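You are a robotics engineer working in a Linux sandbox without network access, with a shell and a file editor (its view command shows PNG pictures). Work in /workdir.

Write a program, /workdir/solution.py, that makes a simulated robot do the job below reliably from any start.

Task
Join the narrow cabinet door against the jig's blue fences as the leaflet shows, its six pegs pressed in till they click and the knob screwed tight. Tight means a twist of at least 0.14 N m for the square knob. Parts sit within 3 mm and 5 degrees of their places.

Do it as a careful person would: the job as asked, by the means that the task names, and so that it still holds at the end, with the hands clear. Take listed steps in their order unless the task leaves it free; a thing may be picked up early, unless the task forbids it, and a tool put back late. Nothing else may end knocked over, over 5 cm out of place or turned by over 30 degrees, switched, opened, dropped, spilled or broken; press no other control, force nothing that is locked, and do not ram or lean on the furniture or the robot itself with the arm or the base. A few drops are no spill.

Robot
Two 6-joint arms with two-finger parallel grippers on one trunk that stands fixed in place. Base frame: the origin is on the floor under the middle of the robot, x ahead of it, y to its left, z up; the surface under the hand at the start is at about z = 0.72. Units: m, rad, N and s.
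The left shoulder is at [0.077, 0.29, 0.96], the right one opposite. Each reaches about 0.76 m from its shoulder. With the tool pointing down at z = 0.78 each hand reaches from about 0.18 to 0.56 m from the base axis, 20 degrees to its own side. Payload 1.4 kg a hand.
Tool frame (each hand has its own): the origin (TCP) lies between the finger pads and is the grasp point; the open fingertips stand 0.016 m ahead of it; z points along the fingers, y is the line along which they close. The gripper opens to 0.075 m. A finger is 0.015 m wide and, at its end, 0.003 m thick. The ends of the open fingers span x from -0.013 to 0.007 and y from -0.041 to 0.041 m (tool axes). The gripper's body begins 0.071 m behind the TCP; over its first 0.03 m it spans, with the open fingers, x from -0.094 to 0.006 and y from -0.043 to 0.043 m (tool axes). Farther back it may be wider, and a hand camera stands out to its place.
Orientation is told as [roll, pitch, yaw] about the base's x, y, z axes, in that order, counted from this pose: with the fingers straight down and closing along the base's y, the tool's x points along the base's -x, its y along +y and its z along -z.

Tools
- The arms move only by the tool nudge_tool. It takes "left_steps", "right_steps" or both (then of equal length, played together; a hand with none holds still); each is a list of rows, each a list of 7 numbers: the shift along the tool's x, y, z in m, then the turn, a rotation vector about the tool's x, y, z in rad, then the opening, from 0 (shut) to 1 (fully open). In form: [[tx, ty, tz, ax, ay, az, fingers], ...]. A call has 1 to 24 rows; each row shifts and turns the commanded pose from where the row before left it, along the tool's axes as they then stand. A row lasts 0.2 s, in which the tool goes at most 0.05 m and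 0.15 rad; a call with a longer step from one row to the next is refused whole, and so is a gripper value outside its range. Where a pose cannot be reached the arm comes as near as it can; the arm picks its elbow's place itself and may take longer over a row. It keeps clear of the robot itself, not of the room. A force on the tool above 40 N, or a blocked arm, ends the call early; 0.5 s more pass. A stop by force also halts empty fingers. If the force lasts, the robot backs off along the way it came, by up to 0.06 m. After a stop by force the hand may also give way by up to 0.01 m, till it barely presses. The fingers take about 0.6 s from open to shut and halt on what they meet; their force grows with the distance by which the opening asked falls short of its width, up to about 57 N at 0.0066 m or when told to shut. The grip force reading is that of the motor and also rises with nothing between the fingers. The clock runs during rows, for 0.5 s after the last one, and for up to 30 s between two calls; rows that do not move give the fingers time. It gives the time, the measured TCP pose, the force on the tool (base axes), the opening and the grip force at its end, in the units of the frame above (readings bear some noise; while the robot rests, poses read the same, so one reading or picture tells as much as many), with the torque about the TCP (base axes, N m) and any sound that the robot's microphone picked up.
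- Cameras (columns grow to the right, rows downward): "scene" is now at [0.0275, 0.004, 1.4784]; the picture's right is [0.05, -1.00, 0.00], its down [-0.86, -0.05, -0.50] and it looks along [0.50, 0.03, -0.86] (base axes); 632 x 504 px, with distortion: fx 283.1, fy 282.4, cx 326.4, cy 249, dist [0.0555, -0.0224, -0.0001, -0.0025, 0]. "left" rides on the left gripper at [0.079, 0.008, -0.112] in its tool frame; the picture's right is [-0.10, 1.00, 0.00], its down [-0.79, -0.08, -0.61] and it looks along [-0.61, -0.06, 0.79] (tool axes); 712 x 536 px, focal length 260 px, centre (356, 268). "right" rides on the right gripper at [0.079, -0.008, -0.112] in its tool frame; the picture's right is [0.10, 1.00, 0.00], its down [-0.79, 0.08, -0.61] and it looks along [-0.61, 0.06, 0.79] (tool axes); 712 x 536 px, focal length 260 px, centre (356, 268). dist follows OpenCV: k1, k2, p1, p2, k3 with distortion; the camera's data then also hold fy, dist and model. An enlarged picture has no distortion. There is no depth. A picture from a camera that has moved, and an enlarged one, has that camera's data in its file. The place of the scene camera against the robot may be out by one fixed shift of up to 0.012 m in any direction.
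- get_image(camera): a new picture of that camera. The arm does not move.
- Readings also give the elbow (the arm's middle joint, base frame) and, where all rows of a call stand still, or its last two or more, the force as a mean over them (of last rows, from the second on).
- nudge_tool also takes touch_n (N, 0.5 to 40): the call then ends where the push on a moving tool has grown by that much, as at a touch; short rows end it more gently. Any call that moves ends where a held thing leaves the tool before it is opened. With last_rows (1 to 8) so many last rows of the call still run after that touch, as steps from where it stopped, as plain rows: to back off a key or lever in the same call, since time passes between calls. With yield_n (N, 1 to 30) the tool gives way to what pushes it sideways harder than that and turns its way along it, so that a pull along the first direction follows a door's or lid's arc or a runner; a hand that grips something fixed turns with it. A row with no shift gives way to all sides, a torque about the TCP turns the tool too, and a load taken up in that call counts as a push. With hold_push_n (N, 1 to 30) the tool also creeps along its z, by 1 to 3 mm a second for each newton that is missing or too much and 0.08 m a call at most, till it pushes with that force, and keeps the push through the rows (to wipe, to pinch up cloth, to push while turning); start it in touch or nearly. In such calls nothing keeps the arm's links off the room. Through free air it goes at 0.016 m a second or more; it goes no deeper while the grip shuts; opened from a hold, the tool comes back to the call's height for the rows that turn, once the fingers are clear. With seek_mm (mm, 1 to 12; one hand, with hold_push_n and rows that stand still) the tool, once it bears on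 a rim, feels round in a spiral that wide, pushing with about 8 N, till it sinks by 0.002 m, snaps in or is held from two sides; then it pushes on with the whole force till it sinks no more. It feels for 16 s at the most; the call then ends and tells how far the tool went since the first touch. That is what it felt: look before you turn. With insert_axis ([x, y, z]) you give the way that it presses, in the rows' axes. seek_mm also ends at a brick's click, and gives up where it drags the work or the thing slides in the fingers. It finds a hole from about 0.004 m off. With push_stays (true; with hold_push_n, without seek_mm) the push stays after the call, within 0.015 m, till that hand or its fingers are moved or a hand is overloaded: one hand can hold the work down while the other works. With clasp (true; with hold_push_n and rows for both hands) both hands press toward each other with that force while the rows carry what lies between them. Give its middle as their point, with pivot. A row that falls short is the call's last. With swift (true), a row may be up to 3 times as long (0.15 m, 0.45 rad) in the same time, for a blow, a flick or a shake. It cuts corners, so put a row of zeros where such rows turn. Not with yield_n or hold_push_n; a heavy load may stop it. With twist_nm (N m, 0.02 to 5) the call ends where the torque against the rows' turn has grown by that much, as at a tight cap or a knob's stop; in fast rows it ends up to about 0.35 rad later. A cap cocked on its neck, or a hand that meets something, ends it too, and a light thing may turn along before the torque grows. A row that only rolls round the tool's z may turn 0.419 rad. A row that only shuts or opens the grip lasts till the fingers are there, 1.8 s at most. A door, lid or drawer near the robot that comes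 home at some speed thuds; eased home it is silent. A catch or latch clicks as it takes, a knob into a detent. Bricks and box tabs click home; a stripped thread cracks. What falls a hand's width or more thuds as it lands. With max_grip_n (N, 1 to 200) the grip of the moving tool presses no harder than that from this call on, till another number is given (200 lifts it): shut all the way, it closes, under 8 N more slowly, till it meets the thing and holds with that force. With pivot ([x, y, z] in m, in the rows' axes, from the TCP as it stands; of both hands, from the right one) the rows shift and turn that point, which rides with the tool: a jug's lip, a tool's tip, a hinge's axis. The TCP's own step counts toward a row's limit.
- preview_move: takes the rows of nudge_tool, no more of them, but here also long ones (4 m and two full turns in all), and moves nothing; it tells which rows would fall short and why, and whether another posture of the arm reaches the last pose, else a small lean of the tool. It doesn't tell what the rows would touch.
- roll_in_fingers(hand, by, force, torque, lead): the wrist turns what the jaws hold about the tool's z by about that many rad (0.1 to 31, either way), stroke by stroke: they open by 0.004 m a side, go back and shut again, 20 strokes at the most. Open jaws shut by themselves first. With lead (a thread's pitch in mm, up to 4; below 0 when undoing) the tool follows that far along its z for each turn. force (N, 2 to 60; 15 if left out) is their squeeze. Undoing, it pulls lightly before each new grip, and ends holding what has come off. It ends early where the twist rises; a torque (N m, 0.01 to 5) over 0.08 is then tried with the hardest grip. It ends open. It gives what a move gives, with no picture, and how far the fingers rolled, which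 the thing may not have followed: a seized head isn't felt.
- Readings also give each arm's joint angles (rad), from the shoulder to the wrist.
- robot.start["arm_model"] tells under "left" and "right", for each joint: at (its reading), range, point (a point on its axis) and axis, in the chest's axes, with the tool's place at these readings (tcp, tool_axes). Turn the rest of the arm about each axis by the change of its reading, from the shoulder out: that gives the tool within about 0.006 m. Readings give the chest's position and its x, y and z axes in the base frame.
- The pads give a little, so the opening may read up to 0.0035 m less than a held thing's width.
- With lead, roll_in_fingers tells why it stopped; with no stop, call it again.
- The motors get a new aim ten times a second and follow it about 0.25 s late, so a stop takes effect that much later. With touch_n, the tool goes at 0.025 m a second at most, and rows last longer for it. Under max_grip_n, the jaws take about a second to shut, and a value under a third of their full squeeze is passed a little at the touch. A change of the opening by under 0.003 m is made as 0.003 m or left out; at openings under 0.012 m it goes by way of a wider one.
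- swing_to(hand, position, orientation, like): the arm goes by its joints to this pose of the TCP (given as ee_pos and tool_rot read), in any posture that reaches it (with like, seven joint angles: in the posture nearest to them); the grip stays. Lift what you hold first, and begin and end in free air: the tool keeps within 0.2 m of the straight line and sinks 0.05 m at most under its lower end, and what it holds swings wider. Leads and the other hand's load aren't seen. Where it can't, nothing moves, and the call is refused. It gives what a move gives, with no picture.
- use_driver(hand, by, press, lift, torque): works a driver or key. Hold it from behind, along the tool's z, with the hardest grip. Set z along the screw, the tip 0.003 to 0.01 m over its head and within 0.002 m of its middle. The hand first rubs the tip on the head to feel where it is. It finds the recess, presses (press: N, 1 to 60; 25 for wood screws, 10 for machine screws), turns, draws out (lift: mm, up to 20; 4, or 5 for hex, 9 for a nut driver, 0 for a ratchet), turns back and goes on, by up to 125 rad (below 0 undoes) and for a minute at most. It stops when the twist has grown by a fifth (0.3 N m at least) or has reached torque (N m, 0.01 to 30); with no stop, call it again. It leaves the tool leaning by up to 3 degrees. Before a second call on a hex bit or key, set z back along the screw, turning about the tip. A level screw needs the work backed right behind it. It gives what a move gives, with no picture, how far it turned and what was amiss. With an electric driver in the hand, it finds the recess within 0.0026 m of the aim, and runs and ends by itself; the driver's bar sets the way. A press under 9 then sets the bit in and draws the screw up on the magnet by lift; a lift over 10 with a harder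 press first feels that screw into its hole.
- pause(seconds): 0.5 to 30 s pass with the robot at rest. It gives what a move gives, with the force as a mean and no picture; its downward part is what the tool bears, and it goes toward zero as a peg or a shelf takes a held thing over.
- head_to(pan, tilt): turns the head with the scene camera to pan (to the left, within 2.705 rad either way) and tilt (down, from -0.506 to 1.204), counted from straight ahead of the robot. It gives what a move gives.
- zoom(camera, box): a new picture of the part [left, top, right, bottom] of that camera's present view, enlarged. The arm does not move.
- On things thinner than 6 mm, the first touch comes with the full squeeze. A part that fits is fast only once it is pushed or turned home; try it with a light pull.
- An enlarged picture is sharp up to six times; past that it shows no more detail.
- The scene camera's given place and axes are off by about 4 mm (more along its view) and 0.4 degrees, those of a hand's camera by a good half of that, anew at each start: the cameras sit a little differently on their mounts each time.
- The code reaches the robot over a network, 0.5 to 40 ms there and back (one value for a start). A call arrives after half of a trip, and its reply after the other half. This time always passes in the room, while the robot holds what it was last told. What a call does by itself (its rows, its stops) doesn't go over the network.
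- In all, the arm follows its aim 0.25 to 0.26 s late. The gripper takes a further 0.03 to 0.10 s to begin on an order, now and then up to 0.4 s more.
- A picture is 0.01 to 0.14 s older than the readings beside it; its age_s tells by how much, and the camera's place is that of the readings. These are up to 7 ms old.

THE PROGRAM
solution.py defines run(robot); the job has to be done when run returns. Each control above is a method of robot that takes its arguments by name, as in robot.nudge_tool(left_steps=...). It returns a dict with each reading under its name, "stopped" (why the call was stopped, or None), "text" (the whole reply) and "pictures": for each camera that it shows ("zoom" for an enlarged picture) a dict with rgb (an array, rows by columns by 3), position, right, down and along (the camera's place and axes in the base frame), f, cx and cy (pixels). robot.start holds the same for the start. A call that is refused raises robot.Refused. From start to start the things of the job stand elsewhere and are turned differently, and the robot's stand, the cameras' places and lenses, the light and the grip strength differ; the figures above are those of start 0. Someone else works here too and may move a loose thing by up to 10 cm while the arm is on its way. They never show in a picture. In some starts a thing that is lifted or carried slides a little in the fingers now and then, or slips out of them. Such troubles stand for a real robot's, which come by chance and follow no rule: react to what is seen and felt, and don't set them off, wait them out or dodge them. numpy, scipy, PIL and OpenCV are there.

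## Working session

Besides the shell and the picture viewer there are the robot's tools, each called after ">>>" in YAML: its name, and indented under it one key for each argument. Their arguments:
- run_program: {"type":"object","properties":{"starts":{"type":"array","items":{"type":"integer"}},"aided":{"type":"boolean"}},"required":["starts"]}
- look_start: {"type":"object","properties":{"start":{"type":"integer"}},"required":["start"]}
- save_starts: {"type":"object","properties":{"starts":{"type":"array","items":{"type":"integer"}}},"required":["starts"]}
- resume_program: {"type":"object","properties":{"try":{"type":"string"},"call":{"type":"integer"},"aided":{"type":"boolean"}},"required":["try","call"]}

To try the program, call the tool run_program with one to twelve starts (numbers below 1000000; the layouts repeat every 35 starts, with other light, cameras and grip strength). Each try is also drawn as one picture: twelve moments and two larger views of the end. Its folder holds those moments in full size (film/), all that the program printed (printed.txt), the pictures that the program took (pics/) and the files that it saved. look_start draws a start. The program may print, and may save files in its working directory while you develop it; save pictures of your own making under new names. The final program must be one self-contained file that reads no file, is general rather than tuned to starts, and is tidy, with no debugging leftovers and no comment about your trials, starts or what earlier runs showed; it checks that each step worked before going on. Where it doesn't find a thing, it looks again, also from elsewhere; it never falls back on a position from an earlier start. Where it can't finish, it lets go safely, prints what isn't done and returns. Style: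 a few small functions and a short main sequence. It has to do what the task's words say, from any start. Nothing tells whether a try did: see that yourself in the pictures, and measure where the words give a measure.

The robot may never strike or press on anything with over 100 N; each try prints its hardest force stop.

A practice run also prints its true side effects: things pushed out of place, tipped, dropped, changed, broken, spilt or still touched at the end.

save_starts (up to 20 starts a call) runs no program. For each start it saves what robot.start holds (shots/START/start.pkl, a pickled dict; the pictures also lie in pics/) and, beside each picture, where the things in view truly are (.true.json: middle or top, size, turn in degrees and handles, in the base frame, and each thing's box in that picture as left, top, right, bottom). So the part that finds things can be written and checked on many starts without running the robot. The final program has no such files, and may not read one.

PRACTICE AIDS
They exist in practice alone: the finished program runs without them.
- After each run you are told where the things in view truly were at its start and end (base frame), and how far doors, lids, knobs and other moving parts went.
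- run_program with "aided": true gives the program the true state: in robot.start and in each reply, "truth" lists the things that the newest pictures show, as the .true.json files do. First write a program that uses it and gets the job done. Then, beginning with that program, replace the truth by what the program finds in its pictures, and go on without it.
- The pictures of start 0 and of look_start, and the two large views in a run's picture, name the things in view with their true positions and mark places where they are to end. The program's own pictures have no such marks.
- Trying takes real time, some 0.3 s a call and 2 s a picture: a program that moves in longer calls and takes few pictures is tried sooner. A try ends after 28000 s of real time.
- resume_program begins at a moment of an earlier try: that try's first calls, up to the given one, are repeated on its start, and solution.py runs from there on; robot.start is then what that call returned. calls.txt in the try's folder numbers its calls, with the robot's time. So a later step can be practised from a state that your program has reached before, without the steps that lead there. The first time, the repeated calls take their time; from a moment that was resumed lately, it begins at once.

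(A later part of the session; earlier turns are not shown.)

```bash
cd /workdir && wc -l src/* && cat src/00_head.py src/40_arm.py
```

```text
    95 src/00_head.py
   135 src/10_shapes.py
   207 src/20_fit.py
   328 src/30_find.py
   309 src/40_arm.py
   307 src/50_bench.py
   434 src/60_carry.py
   154 src/70_frame.py
    94 src/80_pegs.py
    77 src/85_knob.py
    56 src/89_work.py
    15 src/90_main.py
  2211 total
"""Join the narrow cabinet door on its jig: frame, six pegs, knob.

The head camera finds the things; the hand cameras, matched against edge models of the things, tell where the
soft arms truly are.  Lengths are in m and angles in rad, except in the shapes, which are given in mm.
"""
import contextlib
import functools
import itertools
from collections import Counter, namedtuple

import cv2
import numpy as np
from scipy.linalg import block_diag
from scipy.ndimage import maximum_filter
from scipy.spatial import ConvexHull
from scipy.spatial.transform import Rotation

TABLE = 0.72
BOARD = TABLE + 0.012
DOOR_TOP = BOARD + 0.019
UP = np.array([0.0, 0.0, 1.0])
FINGERS_DOWN = np.diag([-1.0, 1.0, -1.0])
RANDOM = np.random.default_rng(0)
DEG = np.pi / 180


class Trouble(Exception):
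    """A step did not work out."""


# ---------------------------------------------------------------- poses

def turn(vector):
    """The matrix of a rotation vector; like the other functions here, it takes one or many."""
    vector = np.asarray(vector, float)
    return Rotation.from_rotvec(vector.reshape(-1, 3)).as_matrix().reshape(*vector.shape, 3)


def pose(place=(0, 0, 0), axes=np.eye(3)):
    T = np.zeros((*np.broadcast_shapes(np.shape(place)[:-1], np.shape(axes)[:-2]), 4, 4))
    T[..., :3, :3], T[..., :3, 3], T[..., 3, 3] = axes, place, 1
    return T


def flat(x, y, z=0.0, yaw=0.0):
    return pose((x, y, z), turn((0, 0, yaw)))


def on_side(height, angle=np.pi / 2):
    return pose((0, 0, height), turn((0, -angle, 0)))


def inverse(T):
    return np.linalg.inv(T)


def apply(T, points):
    origin = T[:3, 3] if T.ndim == 2 else T[..., None, :3, 3]
    return np.asarray(points, float) @ T[..., :3, :3].swapaxes(-1, -2) + origin


def shifted(T, by):
    return pose(T[..., :3, 3] + by, T[..., :3, :3])


def twisted(T, twist):
    """T shifted by twist[:3] and turned about its own origin by twist[3:], both in the outer axes."""
    return pose(T[..., :3, 3] + twist[..., :3], turn(twist[..., 3:]) @ T[..., :3, :3])


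def twist_to(start, end):
    change = end[..., :3, :3] @ start[..., :3, :3].swapaxes(-1, -2)
    vector = Rotation.from_matrix(change.reshape(-1, 3, 3)).as_rotvec().reshape(change.shape[:-1])
    return np.concatenate([end[..., :3, 3] - start[..., :3, 3], vector], -1)


def heading(T):
    return np.arctan2(T[..., 1, 0], T[..., 0, 0])


def lies_flat(T):
    return T[2, 2] > 0.9995


def wrap(angle, period=2 * np.pi):
    return (angle + period / 2) % period - period / 2


def norm(v):
    return np.linalg.norm(v, axis=-1)


def tool_axes(yaw, tilt, roll=0.0):
    """Fingers down, rolled about themselves, pointed ahead by tilt (the camera sinks) and turned to yaw."""
    return turn((0, 0, yaw)) @ turn((0, -tilt, 0)) @ turn((0, 0, roll)) @ FINGERS_DOWN

# ---------------------------------------------------------------- an arm, and how it differs from its readings

JOINTS = [0, 1, 3, 4, 5, 6]
USUAL_ERRORS = np.r_[[0] * 6, 0, 1, 11, 15, [0] * 8, 2.2, 1.3, 0.4, 0.2, 1.2, 0.6, [0] * 6] / 1000
ERROR_SIZES = np.r_[[40] * 6, 4, 4, 8, 8, 9, 9, 9, 15, 15, 1, 1, 1, [0.6] * 6, 1, 1, 1, 3, 3, 3] / 1000
PLAY = 0.0023
FRICTION_LAG = np.array([1.0, 5.5, 5.0, 8.0, 8.0, 8.0]) / 1000
FLEX = np.array([0, 0.3, 1.5, 11, 15, 0]) / 1000
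GIVE = FLEX + 1 / np.array([200, 500, 340, 18, 18, 18])
READING_NOISE = np.r_[[0.0003] * 3, [0.001] * 3]


def read_pose(reply, side):
    return pose(reply[side + "_ee_pos"], Rotation.from_euler("xyz", reply[side + "_tool_rot"]).as_matrix() @ FINGERS_DOWN)


def straight(*corners):
    """Poses close together on straight lines through the corners."""
    poses = [corners[0]]
    for corner in corners[1:]:
        leg = twist_to(poses[-1], corner)
        count = int(max(norm(leg[:3]) / 0.008, norm(leg[3:]) / 0.05)) + 2
        poses += list(twisted(poses[-1], np.outer(np.arange(1, count + 1) / count, leg)))
    return np.array(poses)


class Linkage:
    """The arm's joints, with a Kalman filter on its errors.

    The errors are: six joint offsets, four sags under gravity, the base's shift and tilt, the tool's shift, six
    backlashes, and a twist that holds only near the present pose.  `taut` tells which way each backlash is taken up.
    """

    def __init__(self, start, side):
        model = start["arm_model"][side]
        self.zero, self.limits = np.array(model["at"])[JOINTS], np.array(model["range"])[JOINTS].T + [[0.03], [-0.03]]
        self.limits[0, 2] = 0.36
        self.pivots = np.array(model["point"])[JOINTS] + start["chest position"]
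        self.axes = np.array(model["axis"])[JOINTS]
        self.axes /= norm(self.axes)[:, None]
        self.tool = pose(np.add(model["tcp"], start["chest position"]),
                         Rotation.from_matrix(np.transpose(model["tool_axes"])).as_matrix())
        self.errors, self.covariance, self.taut = USUAL_ERRORS, np.diag(ERROR_SIZES ** 2), np.zeros(6)

    def chain(self, q):
        """The tool's pose as it would be read, its twist for each joint, and the joints' places."""
        T, pivots, axes = pose(np.zeros((*q.shape[:-1], 3))), [], []
        for k, (pivot, axis) in enumerate(zip(self.pivots, self.axes)):
            pivots.append(T[..., :3, :3] @ pivot + T[..., :3, 3])
            axes.append(T[..., :3, :3] @ axis)
            R = turn((q[..., k, None] - self.zero[k]) * axis)
            T = T @ pose(pivot - R @ pivot, R)
        T, pivots, axes = T @ self.tool, np.stack(pivots, -2), np.stack(axes, -2)
        return T, np.concatenate([np.cross(axes, T[..., None, :3, 3] - pivots), axes], -1).swapaxes(-1, -2), pivots

    def gravity(self, q):
        """Roughly the torques that the links' weights put on the four middle joints."""
        T, twists, pivots = self.chain(q)
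        centres = [(pivots[..., k, :] + pivots[..., k + 1, :]) / 2 for k in (1, 2, 3)]
        centres += [pivots[..., 5, :], (T @ (-0.044, 0, -0.09, 1))[..., :3]]
        weights = 9.81 * np.array([1.3, 1.0, 0.45, 0.4, 0.6])
        return np.stack([sum(w * (np.cross(UP, c - pivots[..., j, :]) * twists[..., 3:, j]).sum(-1)
                             for c, w in zip(centres[j - 1:], weights[j - 1:])) for j in range(1, 5)], -1)

    def true(self, q):
        """The tool's true pose at these readings, and its twists for each error."""
        torques = self.gravity(q)
        bent = q + self.errors[:6]
        bent[..., 1:5] += self.errors[6:10] * torques
        T, twists, _ = self.chain(bent)
        slope = np.zeros((*q.shape[:-1], 6, len(self.errors)))
        slope[..., :6], slope[..., 6:10] = twists, twists[..., 1:5] * torques[..., None, :]
        slope[..., :5, 10:15], slope[..., :3, 15:18] = np.eye(5), T[..., :3, :3]
        slope[..., 18:24], slope[..., 24:] = -twists * self.taut, np.eye(6)
        for k in (0, 1):
            slope[..., :3, 13 + k] = np.cross(np.eye(3)[k], T[..., :3, 3] - self.pivots[0])
        return twisted(T, slope[..., 10:] @ self.errors[10:]), slope

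    def solve(self, targets, seed=None, rounds=18):
        """The readings that bring the tool to the targets, and by how much (m) they miss."""
        if seed is None:
            wrist = targets[..., :3, 3] - 0.19 * targets[..., :3, 2] - self.pivots[0]
            seed = np.zeros((*targets.shape[:-2], 6)) + (0, 0.6, 1.6, 0.6, 1.57, 0)
            seed[..., 0] = self.axes[0, 2] * np.arctan2(wrist[..., 1], wrist[..., 0])
        q, scale = np.zeros((*targets.shape[:-2], 6)) + seed, np.r_[1, 1, 1, 0.15, 0.15, 0.15]
        for _ in range(rounds):
            T, slope = self.true(q)
            miss, twists = twist_to(T, targets) * scale, slope[..., :6] * scale[:, None]
            if norm(miss).max() < 2e-5:
                break
            pull = np.einsum("...ij,...i->...j", twists, miss)
            free = ~((q <= self.limits[0]) & (pull < 0) | (q >= self.limits[1]) & (pull > 0))
            twists = twists * free[..., None, :]
            damping = (2e-5 + 0.2 * norm(miss) ** 2 / (norm(miss) + 0.01))[..., None, None] * np.eye(6)
            step = np.linalg.solve(twists.swapaxes(-1, -2) @ twists + damping, (pull * free)[..., None])[..., 0]
            q = (q + step).clip(*self.limits)
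        return q, norm(miss)

    def forget_local(self, travel):
        kept = np.r_[np.ones(24), np.full(6, np.exp(-travel / 0.15))]
        self.errors = self.errors * kept
        self.covariance = self.covariance * np.outer(kept, kept) + np.diag((1 - kept ** 2) * ERROR_SIZES ** 2)

    def doubt(self, q):
        slope = self.true(q)[1]
        return np.linalg.cholesky(slope @ self.covariance @ slope.T + np.diag(READING_NOISE ** 2))

    def learn(self, q, fit):
        """Takes in what a fit that began with doubt(q) has found out about the tool's pose."""
        gain = self.covariance @ self.true(q)[1].T @ np.linalg.inv(fit.roots[0][:, :6]).T
        self.errors = self.errors + gain @ fit.guess[:6]
        self.covariance = self.covariance - gain @ (np.eye(6) - np.linalg.inv(fit.information)[:6, :6]) @ gain.T


class Arm(Linkage):
    def __init__(self, robot, side):
        super().__init__(robot.start, side)
        self.robot, self.side, self.sign = robot, side, 1 if side == "left" else -1
        self.q, self.opening, self.held, self.hold, self.origin = self.zero, 0.075, None, None, None
        self.parking = pose((0.15, 0.55 * self.sign, 1.02), tool_axes(0.9 * self.sign, 0))
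        self.view, self.clicked = Picture(robot.start["pictures"][side]), False
        self.note(robot.start)
        self.command = self.read
        self.mount = inverse(self.read) @ self.view.told

    def note(self, reply):
        self.reply, self.read = reply, read_pose(reply, self.side)
        self.width, self.force = reply[self.side + "_width"], np.array(reply[self.side + "_ft_force"])
        q = self.readings_for(self.read, np.array(reply[self.side + "_joint angles"])[JOINTS])
        self.clicked |= "snap" in reply["text"]
        self.forget_local(0.25 * norm(q - self.q))
        self.q, self.taut = q, (self.taut + (q - self.q) / PLAY).clip(-1, 1)

    def readings_for(self, T, q, damping=1e-3):
        for _ in range(2):
            there, twists, _ = self.chain(q)
            q = q + np.linalg.solve(twists.T @ twists + damping * np.eye(6), twists.T @ twist_to(there, T))
        return q

    @property
    def pose(self):
        return self.true(self.q)[0]

    def send(self, commands, **options):
        """Plays poses, as the robot would read them, row by row; tells whether all were played."""
        self.stopped = ""
        for first in range(0, len(commands), 24):
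            poses = np.array([self.command, *commands[first:first + 24]])
            steps = twist_to(np.eye(4), inverse(poses[:-1]) @ poses[1:])
            rows = [[*step, float(self.opening / 0.075)] for step in steps.tolist()]
            self.note(self.robot.nudge_tool(**{self.side + "_steps": rows}, **options))
            self.command = poses[-1]
            if self.reply["stopped"]:
                self.stopped = self.reply["stopped"]
                self.swing(self.read)
                if self.held and "left the tool" in self.stopped:
                    self.lose()
                return False
        return True

    def lose(self):
        thing, self.held = self.held, None
        thing.pose = self.pose @ inverse(self.hold)
        raise Trouble(f"the {thing.kind} has slipped out of the fingers")

    def play(self, commands, pace, **options):
        """Goes through these joint commands, easing in and out."""
        poses = np.array([self.command, *self.chain(np.array(commands))[0]])
        legs = twist_to(poses[:-1], poses[1:])
        time = np.r_[0, np.cumsum(np.maximum(norm(legs[:, :3]) / 0.046, norm(legs[:, 3:]) / 0.138) / pace + 1e-9)]
        count = int(np.ceil(time[-1] + 1.2))
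        speeds = np.minimum(np.minimum(np.arange(count) + 0.6, np.arange(count)[::-1] * 0.5 + 0.25), 1)
        at = np.interp(np.cumsum(speeds) / speeds.sum() * time[-1], time, np.arange(len(time)))
        leg = at.astype(int).clip(0, len(legs) - 1)
        poses = twisted(poses[leg], legs[leg] * (at - leg)[:, None])
        return self.send([*poses, poses[-1]], **options)

    @property
    def lead(self):
        """How far each joint's command is ahead of its reading."""
        return self.readings_for(self.command, self.q, 1e-7) - self.q

    def follow(self, path, pace, **options):
        """Goes through these joint readings, with each joint's command ahead by its friction and backlash."""
        lead, taut, commands = self.lead, self.taut, []
        for q, step in zip(path, np.diff([self.q, *path], axis=0)):
            lead, taut = (lead + 6 * step).clip(-FRICTION_LAG, FRICTION_LAG), (taut + step / PLAY).clip(-1, 1)
            commands.append(q + lead + (taut - self.taut) * self.errors[18:24])
        arrived = self.play(commands, pace, **options)
        if arrived:
            self.taut = taut
        return arrived

    def move(self, *targets, pace=0.4, **options):
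        """Straight lines of the tool through the targets."""
        path, miss = self.solve(straight(self.pose, *targets)[1:], self.q)
        if miss.max() > 0.006:
            raise Trouble("the way is out of reach")
        return self.follow(path, pace, **options)

    def rise(self, height, pace=0.4):
        """Straight up. At full stretch the force reading can stop a free move, so it goes on after a stop."""
        target = shifted(self.pose, height * UP)
        for _ in range(3):
            if self.follow(self.solve(straight(self.pose, target)[1:], self.q)[0], pace):
                return

    def shift(self, by, stride=0.003, **options):
        """A small move by the three big joints alone, which stick and slip less than those of the wrist."""
        slope, count = self.true(self.q)[1][:3, :3], int(norm(by) / stride) + 1
        step = np.r_[np.linalg.solve(slope.T @ slope + 2e-4 * np.eye(3), slope.T @ by), 0, 0, 0]
        way = np.sign(step) * (np.abs(step) > 0.0005)
        start = self.q + way * FRICTION_LAG + np.abs(way) * (way - self.taut) * self.errors[18:24]
        before = self.pose
        arrived = self.send(self.chain(start + np.outer(np.r_[1:count + 1, count] / count, step))[0], **options)
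        debug("shift", self, by, before, step)
        return arrived

    def miss(self, target, point=(0, 0, 0)):
        """The way from a point that rides on the tool to where it is with the tool at the target."""
        return apply(target, point) - apply(self.pose, point)

    def bearing(self, point):
        """Where a point that rides on the tool is, with the links bent by the upward force on it."""
        twists = self.true(self.q)[1][:3, 1:5]
        return apply(self.pose, point) + twists @ (FLEX[1:5] * twists[2] * max(0.0, self.force[2] - 1))

    def creep(self, spot, point=(0, 0, 0), force=8, tolerance=0.0005):
        """Brings a point of the tool down to the spot in small steps, or till it clicks, strays or pushes this hard.

        Once it bears, the commands of all joints lead so that the push stays upright, by little more than is felt.
        """
        command, level, pushed = self.q + self.lead, self.bearing(point)[2], max(0.0, self.force[2])
        for count in range(80):
            at, twists = self.bearing(point), self.true(self.q)[1][:3, :6]
            debug("press", self, spot - at)
            bears, aside = np.clip((self.force[2] - 2) / 3, 0, 1), norm((spot - at)[:2])
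            if norm(spot - at) < tolerance + 0.00003 * count or self.force[2] > force:
                return
            if bears > 0.4 and (at[2] < spot[2] + tolerance or aside > 0.007):
                return
            level = np.clip(level + bears * (at[2] - level), at[2] - 0.004, at[2] + 0.004)
            down = min(level - spot[2], 2.2 * tolerance if aside < 2.2 * tolerance and bears < 0.5 else 0.0004)
            steps = np.linalg.solve(twists[:, :3].T @ twists[:, :3] + 2e-4 * np.eye(3), twists[:, :3].T)
            gains = 0.25 * bears + (1 - bears) * np.array([0.7, 0.6, 0.25])
            command[:3] += gains * (steps @ (np.r_[spot[:2], level] - at).clip(-0.004, 0.004)) - steps[:, 2] * down
            more = np.clip(max(0.0, self.force[2]) * 1.25 + 3 - pushed, -1.6, 1.6 * bears)
            command, level, pushed = command - more * GIVE * twists[2], level - down, pushed + more
            if not self.send([self.chain(command)[0]] * 2):
                raise Trouble("the hand was stopped on its way down")
            if "snap" in self.reply["text"]:
                return

    def drag(self, targets, push):
        """Moves through the targets while pressing down; the soft arm is sent further till it gets there or slips off."""
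        way = self.miss(targets[-1]) * (1, 1, 0)
        self.move(*targets, pace=0.12, hold_push_n=push, insert_axis=(-self.read[2, :3]).tolist())
        for _ in range(4):
            miss = self.miss(targets[-1])
            debug("dragging", miss * 1000, self.force)
            if miss @ way < 0.004 * norm(way) or miss[2] > 0.0055 or self.stopped:
                break
            self.send(shifted(self.command, np.outer((0.3, 0.6, 0.6), miss * (1, 1, 0))), hold_push_n=push,
                      insert_axis=(-self.read[2, :3]).tolist())
        self.swing(self.read)

    def ease(self):
        """Takes the push off the tool."""
        self.play([self.q + FLEX * self.true(self.q)[1][2, :6] * max(0.0, self.force[2])], 0.2)

    def grip(self, opening, **options):
        self.opening = min(opening, 0.075)
        self.send([self.command] * 2, **options)

    def swing(self, T):
        """Goes by the robot's own way to a pose as it is read, which also renews the record of the command."""
        self.note(self.robot.swing_to(
            hand=self.side, position=T[:3, 3].tolist(), like=np.insert(self.q, 2, 0).tolist(),
            orientation=Rotation.from_matrix(T[:3, :3] @ FINGERS_DOWN).as_euler("xyz").tolist()))
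        self.command = T

    def picture(self, points=None, margin=0.02):
        """A picture of the hand's camera, enlarged around the points if there are any."""
        if points is None:
            return Picture(self.robot.get_image(camera=self.side)["pictures"][self.side])
        view, camera = self.view, self.pose @ self.mount
        pixels = view.pixels(camera, points).clip(0, view.size)
        half = np.ptp(pixels, axis=0) / 2 + margin * view.f / norm(points.mean(0) - camera[:3, 3])
        half = view.size / 2 * np.clip((2 * half / view.size).max(), 1 / 6, 1)
        middle = ((pixels.min(0) + pixels.max(0)) / 2).clip(half, view.size - half)
        return Picture(self.zoom(middle - half, middle + half))

    def zoom(self, low, high):
        return self.robot.zoom(camera=self.side, box=np.r_[low, high].tolist())["pictures"]["zoom"]

    def wide_picture(self):
        """The part of the view that the fingers leave free, finer than a plain picture shows it."""
        corners = itertools.product((0.02, 0.33, 0.64), (0, 0.31))
        return mosaic([self.zoom(self.view.size * corner, self.view.size * np.add(corner, 0.34)) for corner in corners])

    def find_mount(self):
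        """The open fingertips show how the camera sits on the hand."""
        picture = self.picture(apply(self.pose, OPEN_TIPS.points), 0.008)
        fit = Fit([picture], self.mount, np.eye(4), spread(*[0.0025] * 3, *[0.004] * 3),
                  [(Thing("tips", np.eye(4), OPEN_TIPS), FIXED)]).search().refine()
        if fit.matches[0] > 0.8:
            self.mount = fit.keep()
        return fit.matches[0] > 0.8
```

```bash
cd /workdir && cat src/50_bench.py
```

```text
# ---------------------------------------------------------------- the bench and what lies on it

PARTS = ["stile", "stile", "rail", "rail", "knob rail", "panel", "panel", "knob", "holder"] + ["peg"] * 6
LOOKOUTS = [(x, y, TABLE) for x in (0.27, 0.45, 0.62) for y in (-0.45, -0.25, -0.05, 0.15, 0.35)]
DOOR_PLAY = sliding(0.002, 0.008)
TIP_SIDES = [(5.5, 16), (-5.2, 15), (-23.2, -6), (-70, -61), (6, -61), (6, -6)]


def finger_points():
    """Points on the edges of the finger on the +y side when shut, with the room that each needs."""
    corners = np.array([(x, np.interp(-z, (-16, 6, 61), (3.2, 6, 26)), z) for x, z in TIP_SIDES])
    shares = [np.linspace(0, 1, n, endpoint=False)[:, None] for n in (4, 8, 6, 1, 6, 8)]
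    outer = np.vstack([a + (b - a) * share for a, b, share in zip(corners, np.roll(corners, -1, 0), shares)])
    points = np.vstack([outer, outer * (1, 0, 1)]) / 1000
    return points, np.interp(-points[:, 2], (0, 0.05), (0.0, 0.003))


FINGER_POINTS, FINGER_ROOM = finger_points()
BODY_POINTS = np.array([(x, y, z) for x in (-94, -60, -25, 6) for y in np.linspace(-43, 43, 7) for z in (-71, -101)]) / 1000
BODY_ROOM = np.interp(BODY_POINTS[:, 0], (-0.094, -0.025), (0.0115, 0.003))
STALK_POINTS = np.array([(79, -9, -114), (79, 9, -114), (60, 0, -119), (40, 0, -124), (20, 0, -129), (-44, 0, -140),
                         (-44, 0, -190)]) / 1000
STALK_ROOM = [0.017, 0.017, 0.01, 0.01, 0.01, 0.045, 0.055]


def hand_points(opening, body_room=BODY_ROOM):
    finger = FINGER_POINTS + (0, opening / 2, 0)
    return (np.vstack([finger, finger * (1, -1, 1), BODY_POINTS, STALK_POINTS]),
            np.r_[FINGER_ROOM, FINGER_ROOM, body_room, STALK_ROOM])


BASE_PLATE = block("base plate", -1, 0.19, -0.45, 0.45, 0.81, 0.92)


def plate_gaps(arm, q):
    """The room between the hand and the robot's own base plate, which the robot judges by its readings."""
    return clearance(arm.chain(q)[0], *hand_points(0.05, BODY_ROOM.clip(max=0.003)), [BASE_PLATE])


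class Bench:
    """What is known about the table, the things on it and the arms."""

    def __init__(self, robot):
        self.robot, self.arms = robot, [Arm(robot, "left"), Arm(robot, "right")]
        self.loose, self.joined, self.lost, self.mishaps = [], [], [], []
        self.active, self.focus, self.play, self.whim = None, None, FIXED, 0.0
        for arm in self.arms:
            arm.swing(arm.parking)
        robot.head_to(pan=0.0, tilt=1.04)
        self.scene = Picture(robot.get_image(camera="scene")["pictures"]["scene"])
        picture = self.head_picture()
        view = Overview(picture, picture.told, [TRUNK])
        self.jig = view.find_jig()
        if self.jig.match < 0.6:
            raise Trouble("the jig is not in sight")
        self.leaflet, self.head = view.find_leaflet(self.jig), view.camera
        self.left = view.table_edge(apply(self.jig.pose, (-0.05, 0.05, 0)), (0, 1, 0))[1]
        self.furnish()
        self.find_loose(self.overview(picture, self.head, [TRUNK]))
        self.front = min(apply(thing.pose, thing.shape.skin)[:, 0].min() for thing in self.things)

    def overview(self, picture, camera, cover):
        return Overview(picture, camera, [self.leaflet, *cover], self.left)

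    def furnish(self):
        self.furniture = [Thing("leaflet", self.leaflet.pose, LEAFLET_STAND),
                          block("chest", self.jig.place[0] - 0.14, 2, self.left, 2, 0, TABLE + 0.125)]

    @property
    def things(self):
        """All that stands on the table."""
        return [thing for thing in (self.jig, *self.joined, *self.loose) if all(thing is not arm.held for arm in self.arms)]

    def head_zoom(self, points):
        pixels = self.scene.pixels(self.scene.told, points)
        middle = (pixels.min(0) + pixels.max(0)) / 2
        half = self.scene.size / 2 * max(1 / 6, ((np.ptp(pixels, axis=0) + 8) / self.scene.size).max())
        return self.robot.zoom(camera="scene", box=np.r_[middle - half, middle + half].tolist())["pictures"]["zoom"]

    def head_picture(self):
        tiles = itertools.product(((0.17, 0.45), (0.45, 0.83)), ((-0.6, -0.19), (-0.19, 0.19), (0.19, 0.6)))
        return mosaic([self.head_zoom(box(*xs, *ys, TABLE, TABLE)) for xs, ys in tiles])

    def missing(self):
        return list((Counter(PARTS) - Counter(thing.kind for thing in self.joined + self.loose)).elements())

    def find_loose(self, view):
        """Looks for the missing things: lying flat anywhere, and fallen near where one of their kind was lost."""
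        found = view.find_parts([kind for kind in self.missing() if kind != "peg"], self.things)
        lost = {thing.kind for thing in self.lost} - {"peg", "holder"}
        self.loose += [thing for thing in found if thing.kind not in lost]
        for kind in (kind for kind in self.missing() if kind in lost):
            rivals = [thing for thing in found if thing.kind == kind and not any(overlap(thing, other) for other in self.things)]
            places = [thing.place for thing in self.lost if thing.kind == kind][-2:]
            self.loose += view.find_fallen(kind, places, rivals, self.things)
        self.loose += view.find_pegs(self.missing().count("peg"), self.things)
        debug("found", self, view)

    def find_door(self, picture):
        """Finds the closed frame as one piece, from its place at the fences outward, and then its front stile alone."""
        for thing in self.joined:
            thing.pose = thing.home
        for things, scales in ((self.joined, (2, 8, 20)), ([self.joined[len(SLOTS) - 1]], (1, 4))):
            fits = [Fit([picture], self.head, np.eye(4), FIXED, [(thing, FIXED) for thing in things], self.things_but(*things),
                        things, scale * DOOR_PLAY).search().refine() for scale in scales]
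            fits[np.argmax([fit.overall - 0.003 * scale for fit, scale in zip(fits, scales)])].move_group()

    def survey(self, by_head=True):
        """Keeps the things that are still where they were, and looks for the others and the last one handled anew."""
        self.use(None)
        view = self.overview(self.head_picture(), self.head, [TRUNK])
        if self.play.size:
            self.find_door(view.picture)
        while 0 < len(self.joined) <= len(SLOTS) and not all(map(view.covers_board, self.joined)):
            self.loose, self.play = self.loose + [self.joined.pop()], FIXED
        for thing in list(self.loose):
            if thing.kind == "peg" or thing is self.focus or not view.still_there(thing, self.things):
                self.loose.remove(thing)
                self.lost.append(thing)
        if by_head:
            self.find_loose(view)

    def search(self, kind):
        """Looks down with the hands' cameras on one part of the table after the other, till such a thing is found."""
        lost = [thing.place for thing in self.lost if thing.kind == kind][-1:] or [(0.6, -0.3, 0) if kind == "peg" else (0.2, 0, 0)]
        angles = np.array(list(itertools.product(range(-90, 91, 30), range(-10, 41, 10)))) * DEG
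        for spot in sorted(LOOKOUTS, key=lambda spot: norm(np.subtract(spot, lost[0]))):
            tools = np.array([pose(spot, tool_axes(*pair)) @ pose((-0.02, 0, -0.17)) for pair in angles])
            with contextlib.suppress(Trouble):
                arm, best = self.easiest(lambda arm: strain(self, arm, tools, 0.075, []) + 8 * angles[:, 1] - np.abs(angles[:, 0]))
                arm.opening = 0.075
                self.travel(arm, tools[best])
                self.look(arm)
                self.find_loose(self.overview(arm.wide_picture(), arm.pose @ arm.mount, gripper_things(arm.pose, arm.width)))
            if any(thing.kind == kind for thing in self.loose):
                return
        raise Trouble(f"no {kind} is in sight")

    def easiest(self, costs_for):
        """The arm and the option with the least cost."""
        costs = np.array([costs_for(arm) for arm in self.arms])
        side, best = np.unravel_index(costs.argmin(), costs.shape)
        if costs.min() == np.inf:
            raise Trouble("no hand gets there")
        return self.arms[side], best

    def inspect(self, part, root):
        """Parks the hands and measures a part against the jig in an enlarged picture of the head camera."""
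        self.use(None)
        self.focus = part
        picture = Picture(self.head_zoom(apply(self.jig.pose, box(-0.165, 0.02, -0.35, 0.024, 0.012, 0.03))))
        if self.play.size:
            self.find_door(picture)
        else:
            Fit([picture], self.head, np.eye(4), spread(0.0005, 0.0005, 0, 0, 0, 0), [(part, root)], self.things_but(part)).search().keep()
        loose = [(part, root), (self.jig, FIXED)] + [(thing, self.looseness(thing)) for thing in self.joined if thing is not part]
        fit = Fit([picture], self.head, np.eye(4), spread(0.0005, 0.0005, 0.0005, 0, 0, 0.001), loose,
                  group=self.joined, play=self.play).refine((4, 3, 3, 2))
        debug("inspect", fit, part)
        if fit.matches[0] < 0.5:
            raise Trouble(f"the {part.kind} is not where it should be")
        fit.keep()

    def fasten(self, thing, home):
        """Notes that the thing is now a part of the door."""
        self.loose, self.mishaps, thing.home = [other for other in self.loose if other is not thing], [], home
        self.joined.append(thing)
        for arm in self.arms:
            arm.clicked = False

    def wariness(self, arm, tools):
        """A cost for poses of the hand like those in which this step has gone wrong."""
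        twists = [twist_to(T, tools) for other, T in self.mishaps if other is arm]
        return sum(8 * np.exp(-(norm(twist[..., :2]) / 0.05) ** 2 - (norm(twist[..., 3:]) / 0.3) ** 2) for twist in twists)

    def any(self, kind):
        """A loose thing of this kind."""
        if all(thing.kind != kind for thing in self.loose):
            self.search(kind)
        return next(thing for thing in self.loose if thing.kind == kind)

    def things_but(self, *these):
        return [thing for thing in self.things if all(thing is not other for other in these)]

    def obstacles(self, *ignore):
        return self.things_but(*ignore) + self.furniture + [TABLE_TOP]

    def use(self, arm):
        """Only one arm at a time is over the table."""
        if self.active not in (None, arm):
            self.active.rise(max(0.0, TABLE + 0.16 - self.active.pose[2, 3]), 0.8)
            self.active.swing(self.active.parking)
        self.active = arm

    def room(self, tools, opening, ignore=()):
        """How far a hand stays from everything at each of these poses."""
        return clearance(tools, *hand_points(opening), self.obstacles(*ignore))

    def gaps(self, tools, arm):
        """The same for this arm's hand as it is, with what it holds."""
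        gaps = self.room(tools, max(arm.opening, arm.width))
        if arm.held:
            gaps = np.minimum(gaps, clearance(tools, apply(inverse(arm.hold), arm.held.shape.skin), 0.0, self.obstacles()))
        return gaps

    def heights(self, arm, tools):
        """The least heights at which the hand passes over everything along these poses, with gentle slopes."""
        lifts = np.arange(0, 0.16, 0.007)
        gaps = self.gaps(shifted(tools, lifts[:, None, None] * UP).reshape(-1, 4, 4), arm).reshape(len(lifts), -1)
        needed = tools[:, 2, 3] + lifts[(gaps >= np.minimum(0.012, gaps.max(0) - 0.001)).argmax(0)]
        legs = twist_to(tools[:-1], tools[1:])
        way = np.r_[0, np.cumsum(norm(legs[:, :2]) + 0.1 * norm(legs[:, 3:]))]
        apart = (np.abs(way - way[:, None]) - 0.02).clip(0)
        return np.maximum(tools[:, 2, 3], np.where(needed > tools[:, 2, 3], needed - 0.6 * apart, 0).max(1))

    def passage(self, arm, target, end, detour):
        """The joints' way to the target, bowed aside by the detour and lifted over everything, and its least gap."""
        here, best = arm.pose, (0.0, None)
        across = np.linspace(arm.q, end, int(max(np.abs(end - arm.q).max(), 8 * norm(detour)) / 0.025) + 2)
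        level = shifted(arm.true(across)[0], np.outer(np.sin(np.linspace(0, np.pi, len(across))), detour))
        level[:, 2, 3] = np.maximum(level[:, 2, 3] * (not arm.held), np.linspace(here[2, 3], target[2, 3], len(level)))
        heights = self.heights(arm, level)
        for lift in (0.0, 0.015, 0.03, 0.05, 0.08, 0.12, 0.18):
            level[:, 2, 3] = np.maximum(heights, min(here[2, 3], target[2, 3]) + lift)
            up, down = arm.solve(straight(here, level[0]), arm.q)[0], arm.solve(straight(level[-1], target), end)[0]
            path = np.vstack([up, arm.solve(level, across, 8)[0], down])
            gaps = np.minimum(self.gaps(arm.true(path)[0], arm), plate_gaps(arm, path) + 0.005)
            gap = gaps[len(up):-len(down)].min()
            legs_free = gaps[:len(up)].min() > min(0, gaps[0]) - 0.002 and gaps[-len(down):].min() > 0
            if legs_free and gap > best[0] and np.abs(np.diff(path, axis=0)).max() < 0.3:
                best = gap, path
            if best[0] > 0.01:
                break
        return best

    def travel(self, arm, target):
        """Lifts the hand just enough to pass over everything, and brings it to the target."""
        self.use(arm)
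        if not arm.held and arm.width > arm.opening + 0.02:
            arm.grip(arm.opening)
        (end, miss), best = arm.solve(target), (0.0, None)
        if miss > 0.003:
            raise Trouble("the place is out of reach")
        for x, y in ((0, 0), (-0.08, 0), (-0.04, -0.08), (-0.04, 0.08), (0.06, 0)):
            best = max(best, self.passage(arm, target, end, np.array([x, y, 0])), key=lambda way: way[0])
            if best[0] > 0.006:
                break
        if best[0] < 0.001:
            raise Trouble("there is no free way")
        if not arm.follow(best[1], 0.4 if arm.held else 0.9):
            raise Trouble("the hand was stopped on its way")

    def look(self, arm, focus=None, root=FIXED, close=None):
        """Fits the things in the hand's picture, and in one enlarged around the close points; the arm learns from it.

        Tells how well the focus matched.
        """
        self.picture = arm.picture()
        pictures = [self.picture] + ([] if close is None else [arm.picture(close, 0.012)])
        tool, loose = arm.pose, [(focus, root)] if focus else []
        for thing in self.things:
            seen = self.picture.within(self.picture.pixels(tool @ arm.mount, apply(thing.pose, thing.shape.points))).mean()
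            size = thing.shape.radius * self.picture.f / norm(thing.place - tool[:3, 3])
            if thing is not focus and seen > 0.05 and size > 20:
                loose.append((thing, FIXED))
        if not loose:
            return 0.0
        cover = [self.leaflet, *gripper_things(tool, arm.width)]
        if arm.held:
            arm.held.pose = tool @ inverse(arm.hold)
            cover.append(arm.held)
        rough = Fit(pictures, tool, arm.mount, arm.doubt(arm.q), loose, cover, self.joined, self.play).search()
        loose = [(thing, root if thing in (focus, self.jig) else self.looseness(thing)) for thing, root in loose]
        fit = Fit(pictures, tool, arm.mount, arm.doubt(arm.q), loose, cover, self.joined, self.play)
        fit.guess[:len(rough.guess)] = rough.guess
        fit.refine()
        debug("look", fit, arm, focus)
        if fit.overall < 0.45:
            return 0.0
        arm.learn(arm.q, fit)
        fit.move_group()
        if focus and fit.matches[0] > 0.45:
            focus.pose = fit.poses()[1]
        return fit.matches[0] if focus else fit.overall

    def looseness(self, thing):
        shift = 0.0005 if thing in self.joined else 0.001
        return sliding(shift, min(0.03, 0.6 * shift / thing.shape.radius))

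    def calibrate(self, arm):
        """A few looks at the jig from different sides teach the arm its errors."""
        middle = apply(self.jig.pose, (-0.11, -0.165 + 0.04 * arm.sign, 0))
        ahead = np.arctan2(*(middle - arm.pivots[0])[1::-1])
        views = [((-0.05, 0, 0.17), 0, 12), ((-0.02, 0.05, 0.11), -0.7, 25), ((-0.05, -0.05, 0.1), 0.7, 15),
                 ((-0.03, 0, 0.08), 0, 30)]
        mounted, good = False, 0
        for offset, yaw, tilt in views * 2:
            tilts = tilt + np.arange(-20, 31, 5)
            targets = np.array([pose(middle + offset, tool_axes(ahead + yaw, angle * DEG)) for angle in tilts])
            with contextlib.suppress(Trouble):
                self.travel(arm, targets[(strain(self, arm, targets, 0.075, []) + 0.04 * np.abs(tilts - tilt)).argmin()])
                mounted = mounted or arm.find_mount()
                good += self.look(arm) > 0.6
            if mounted and good == len(views):
                return
        raise Trouble(f"the {arm.side} camera does not match what it sees")
```

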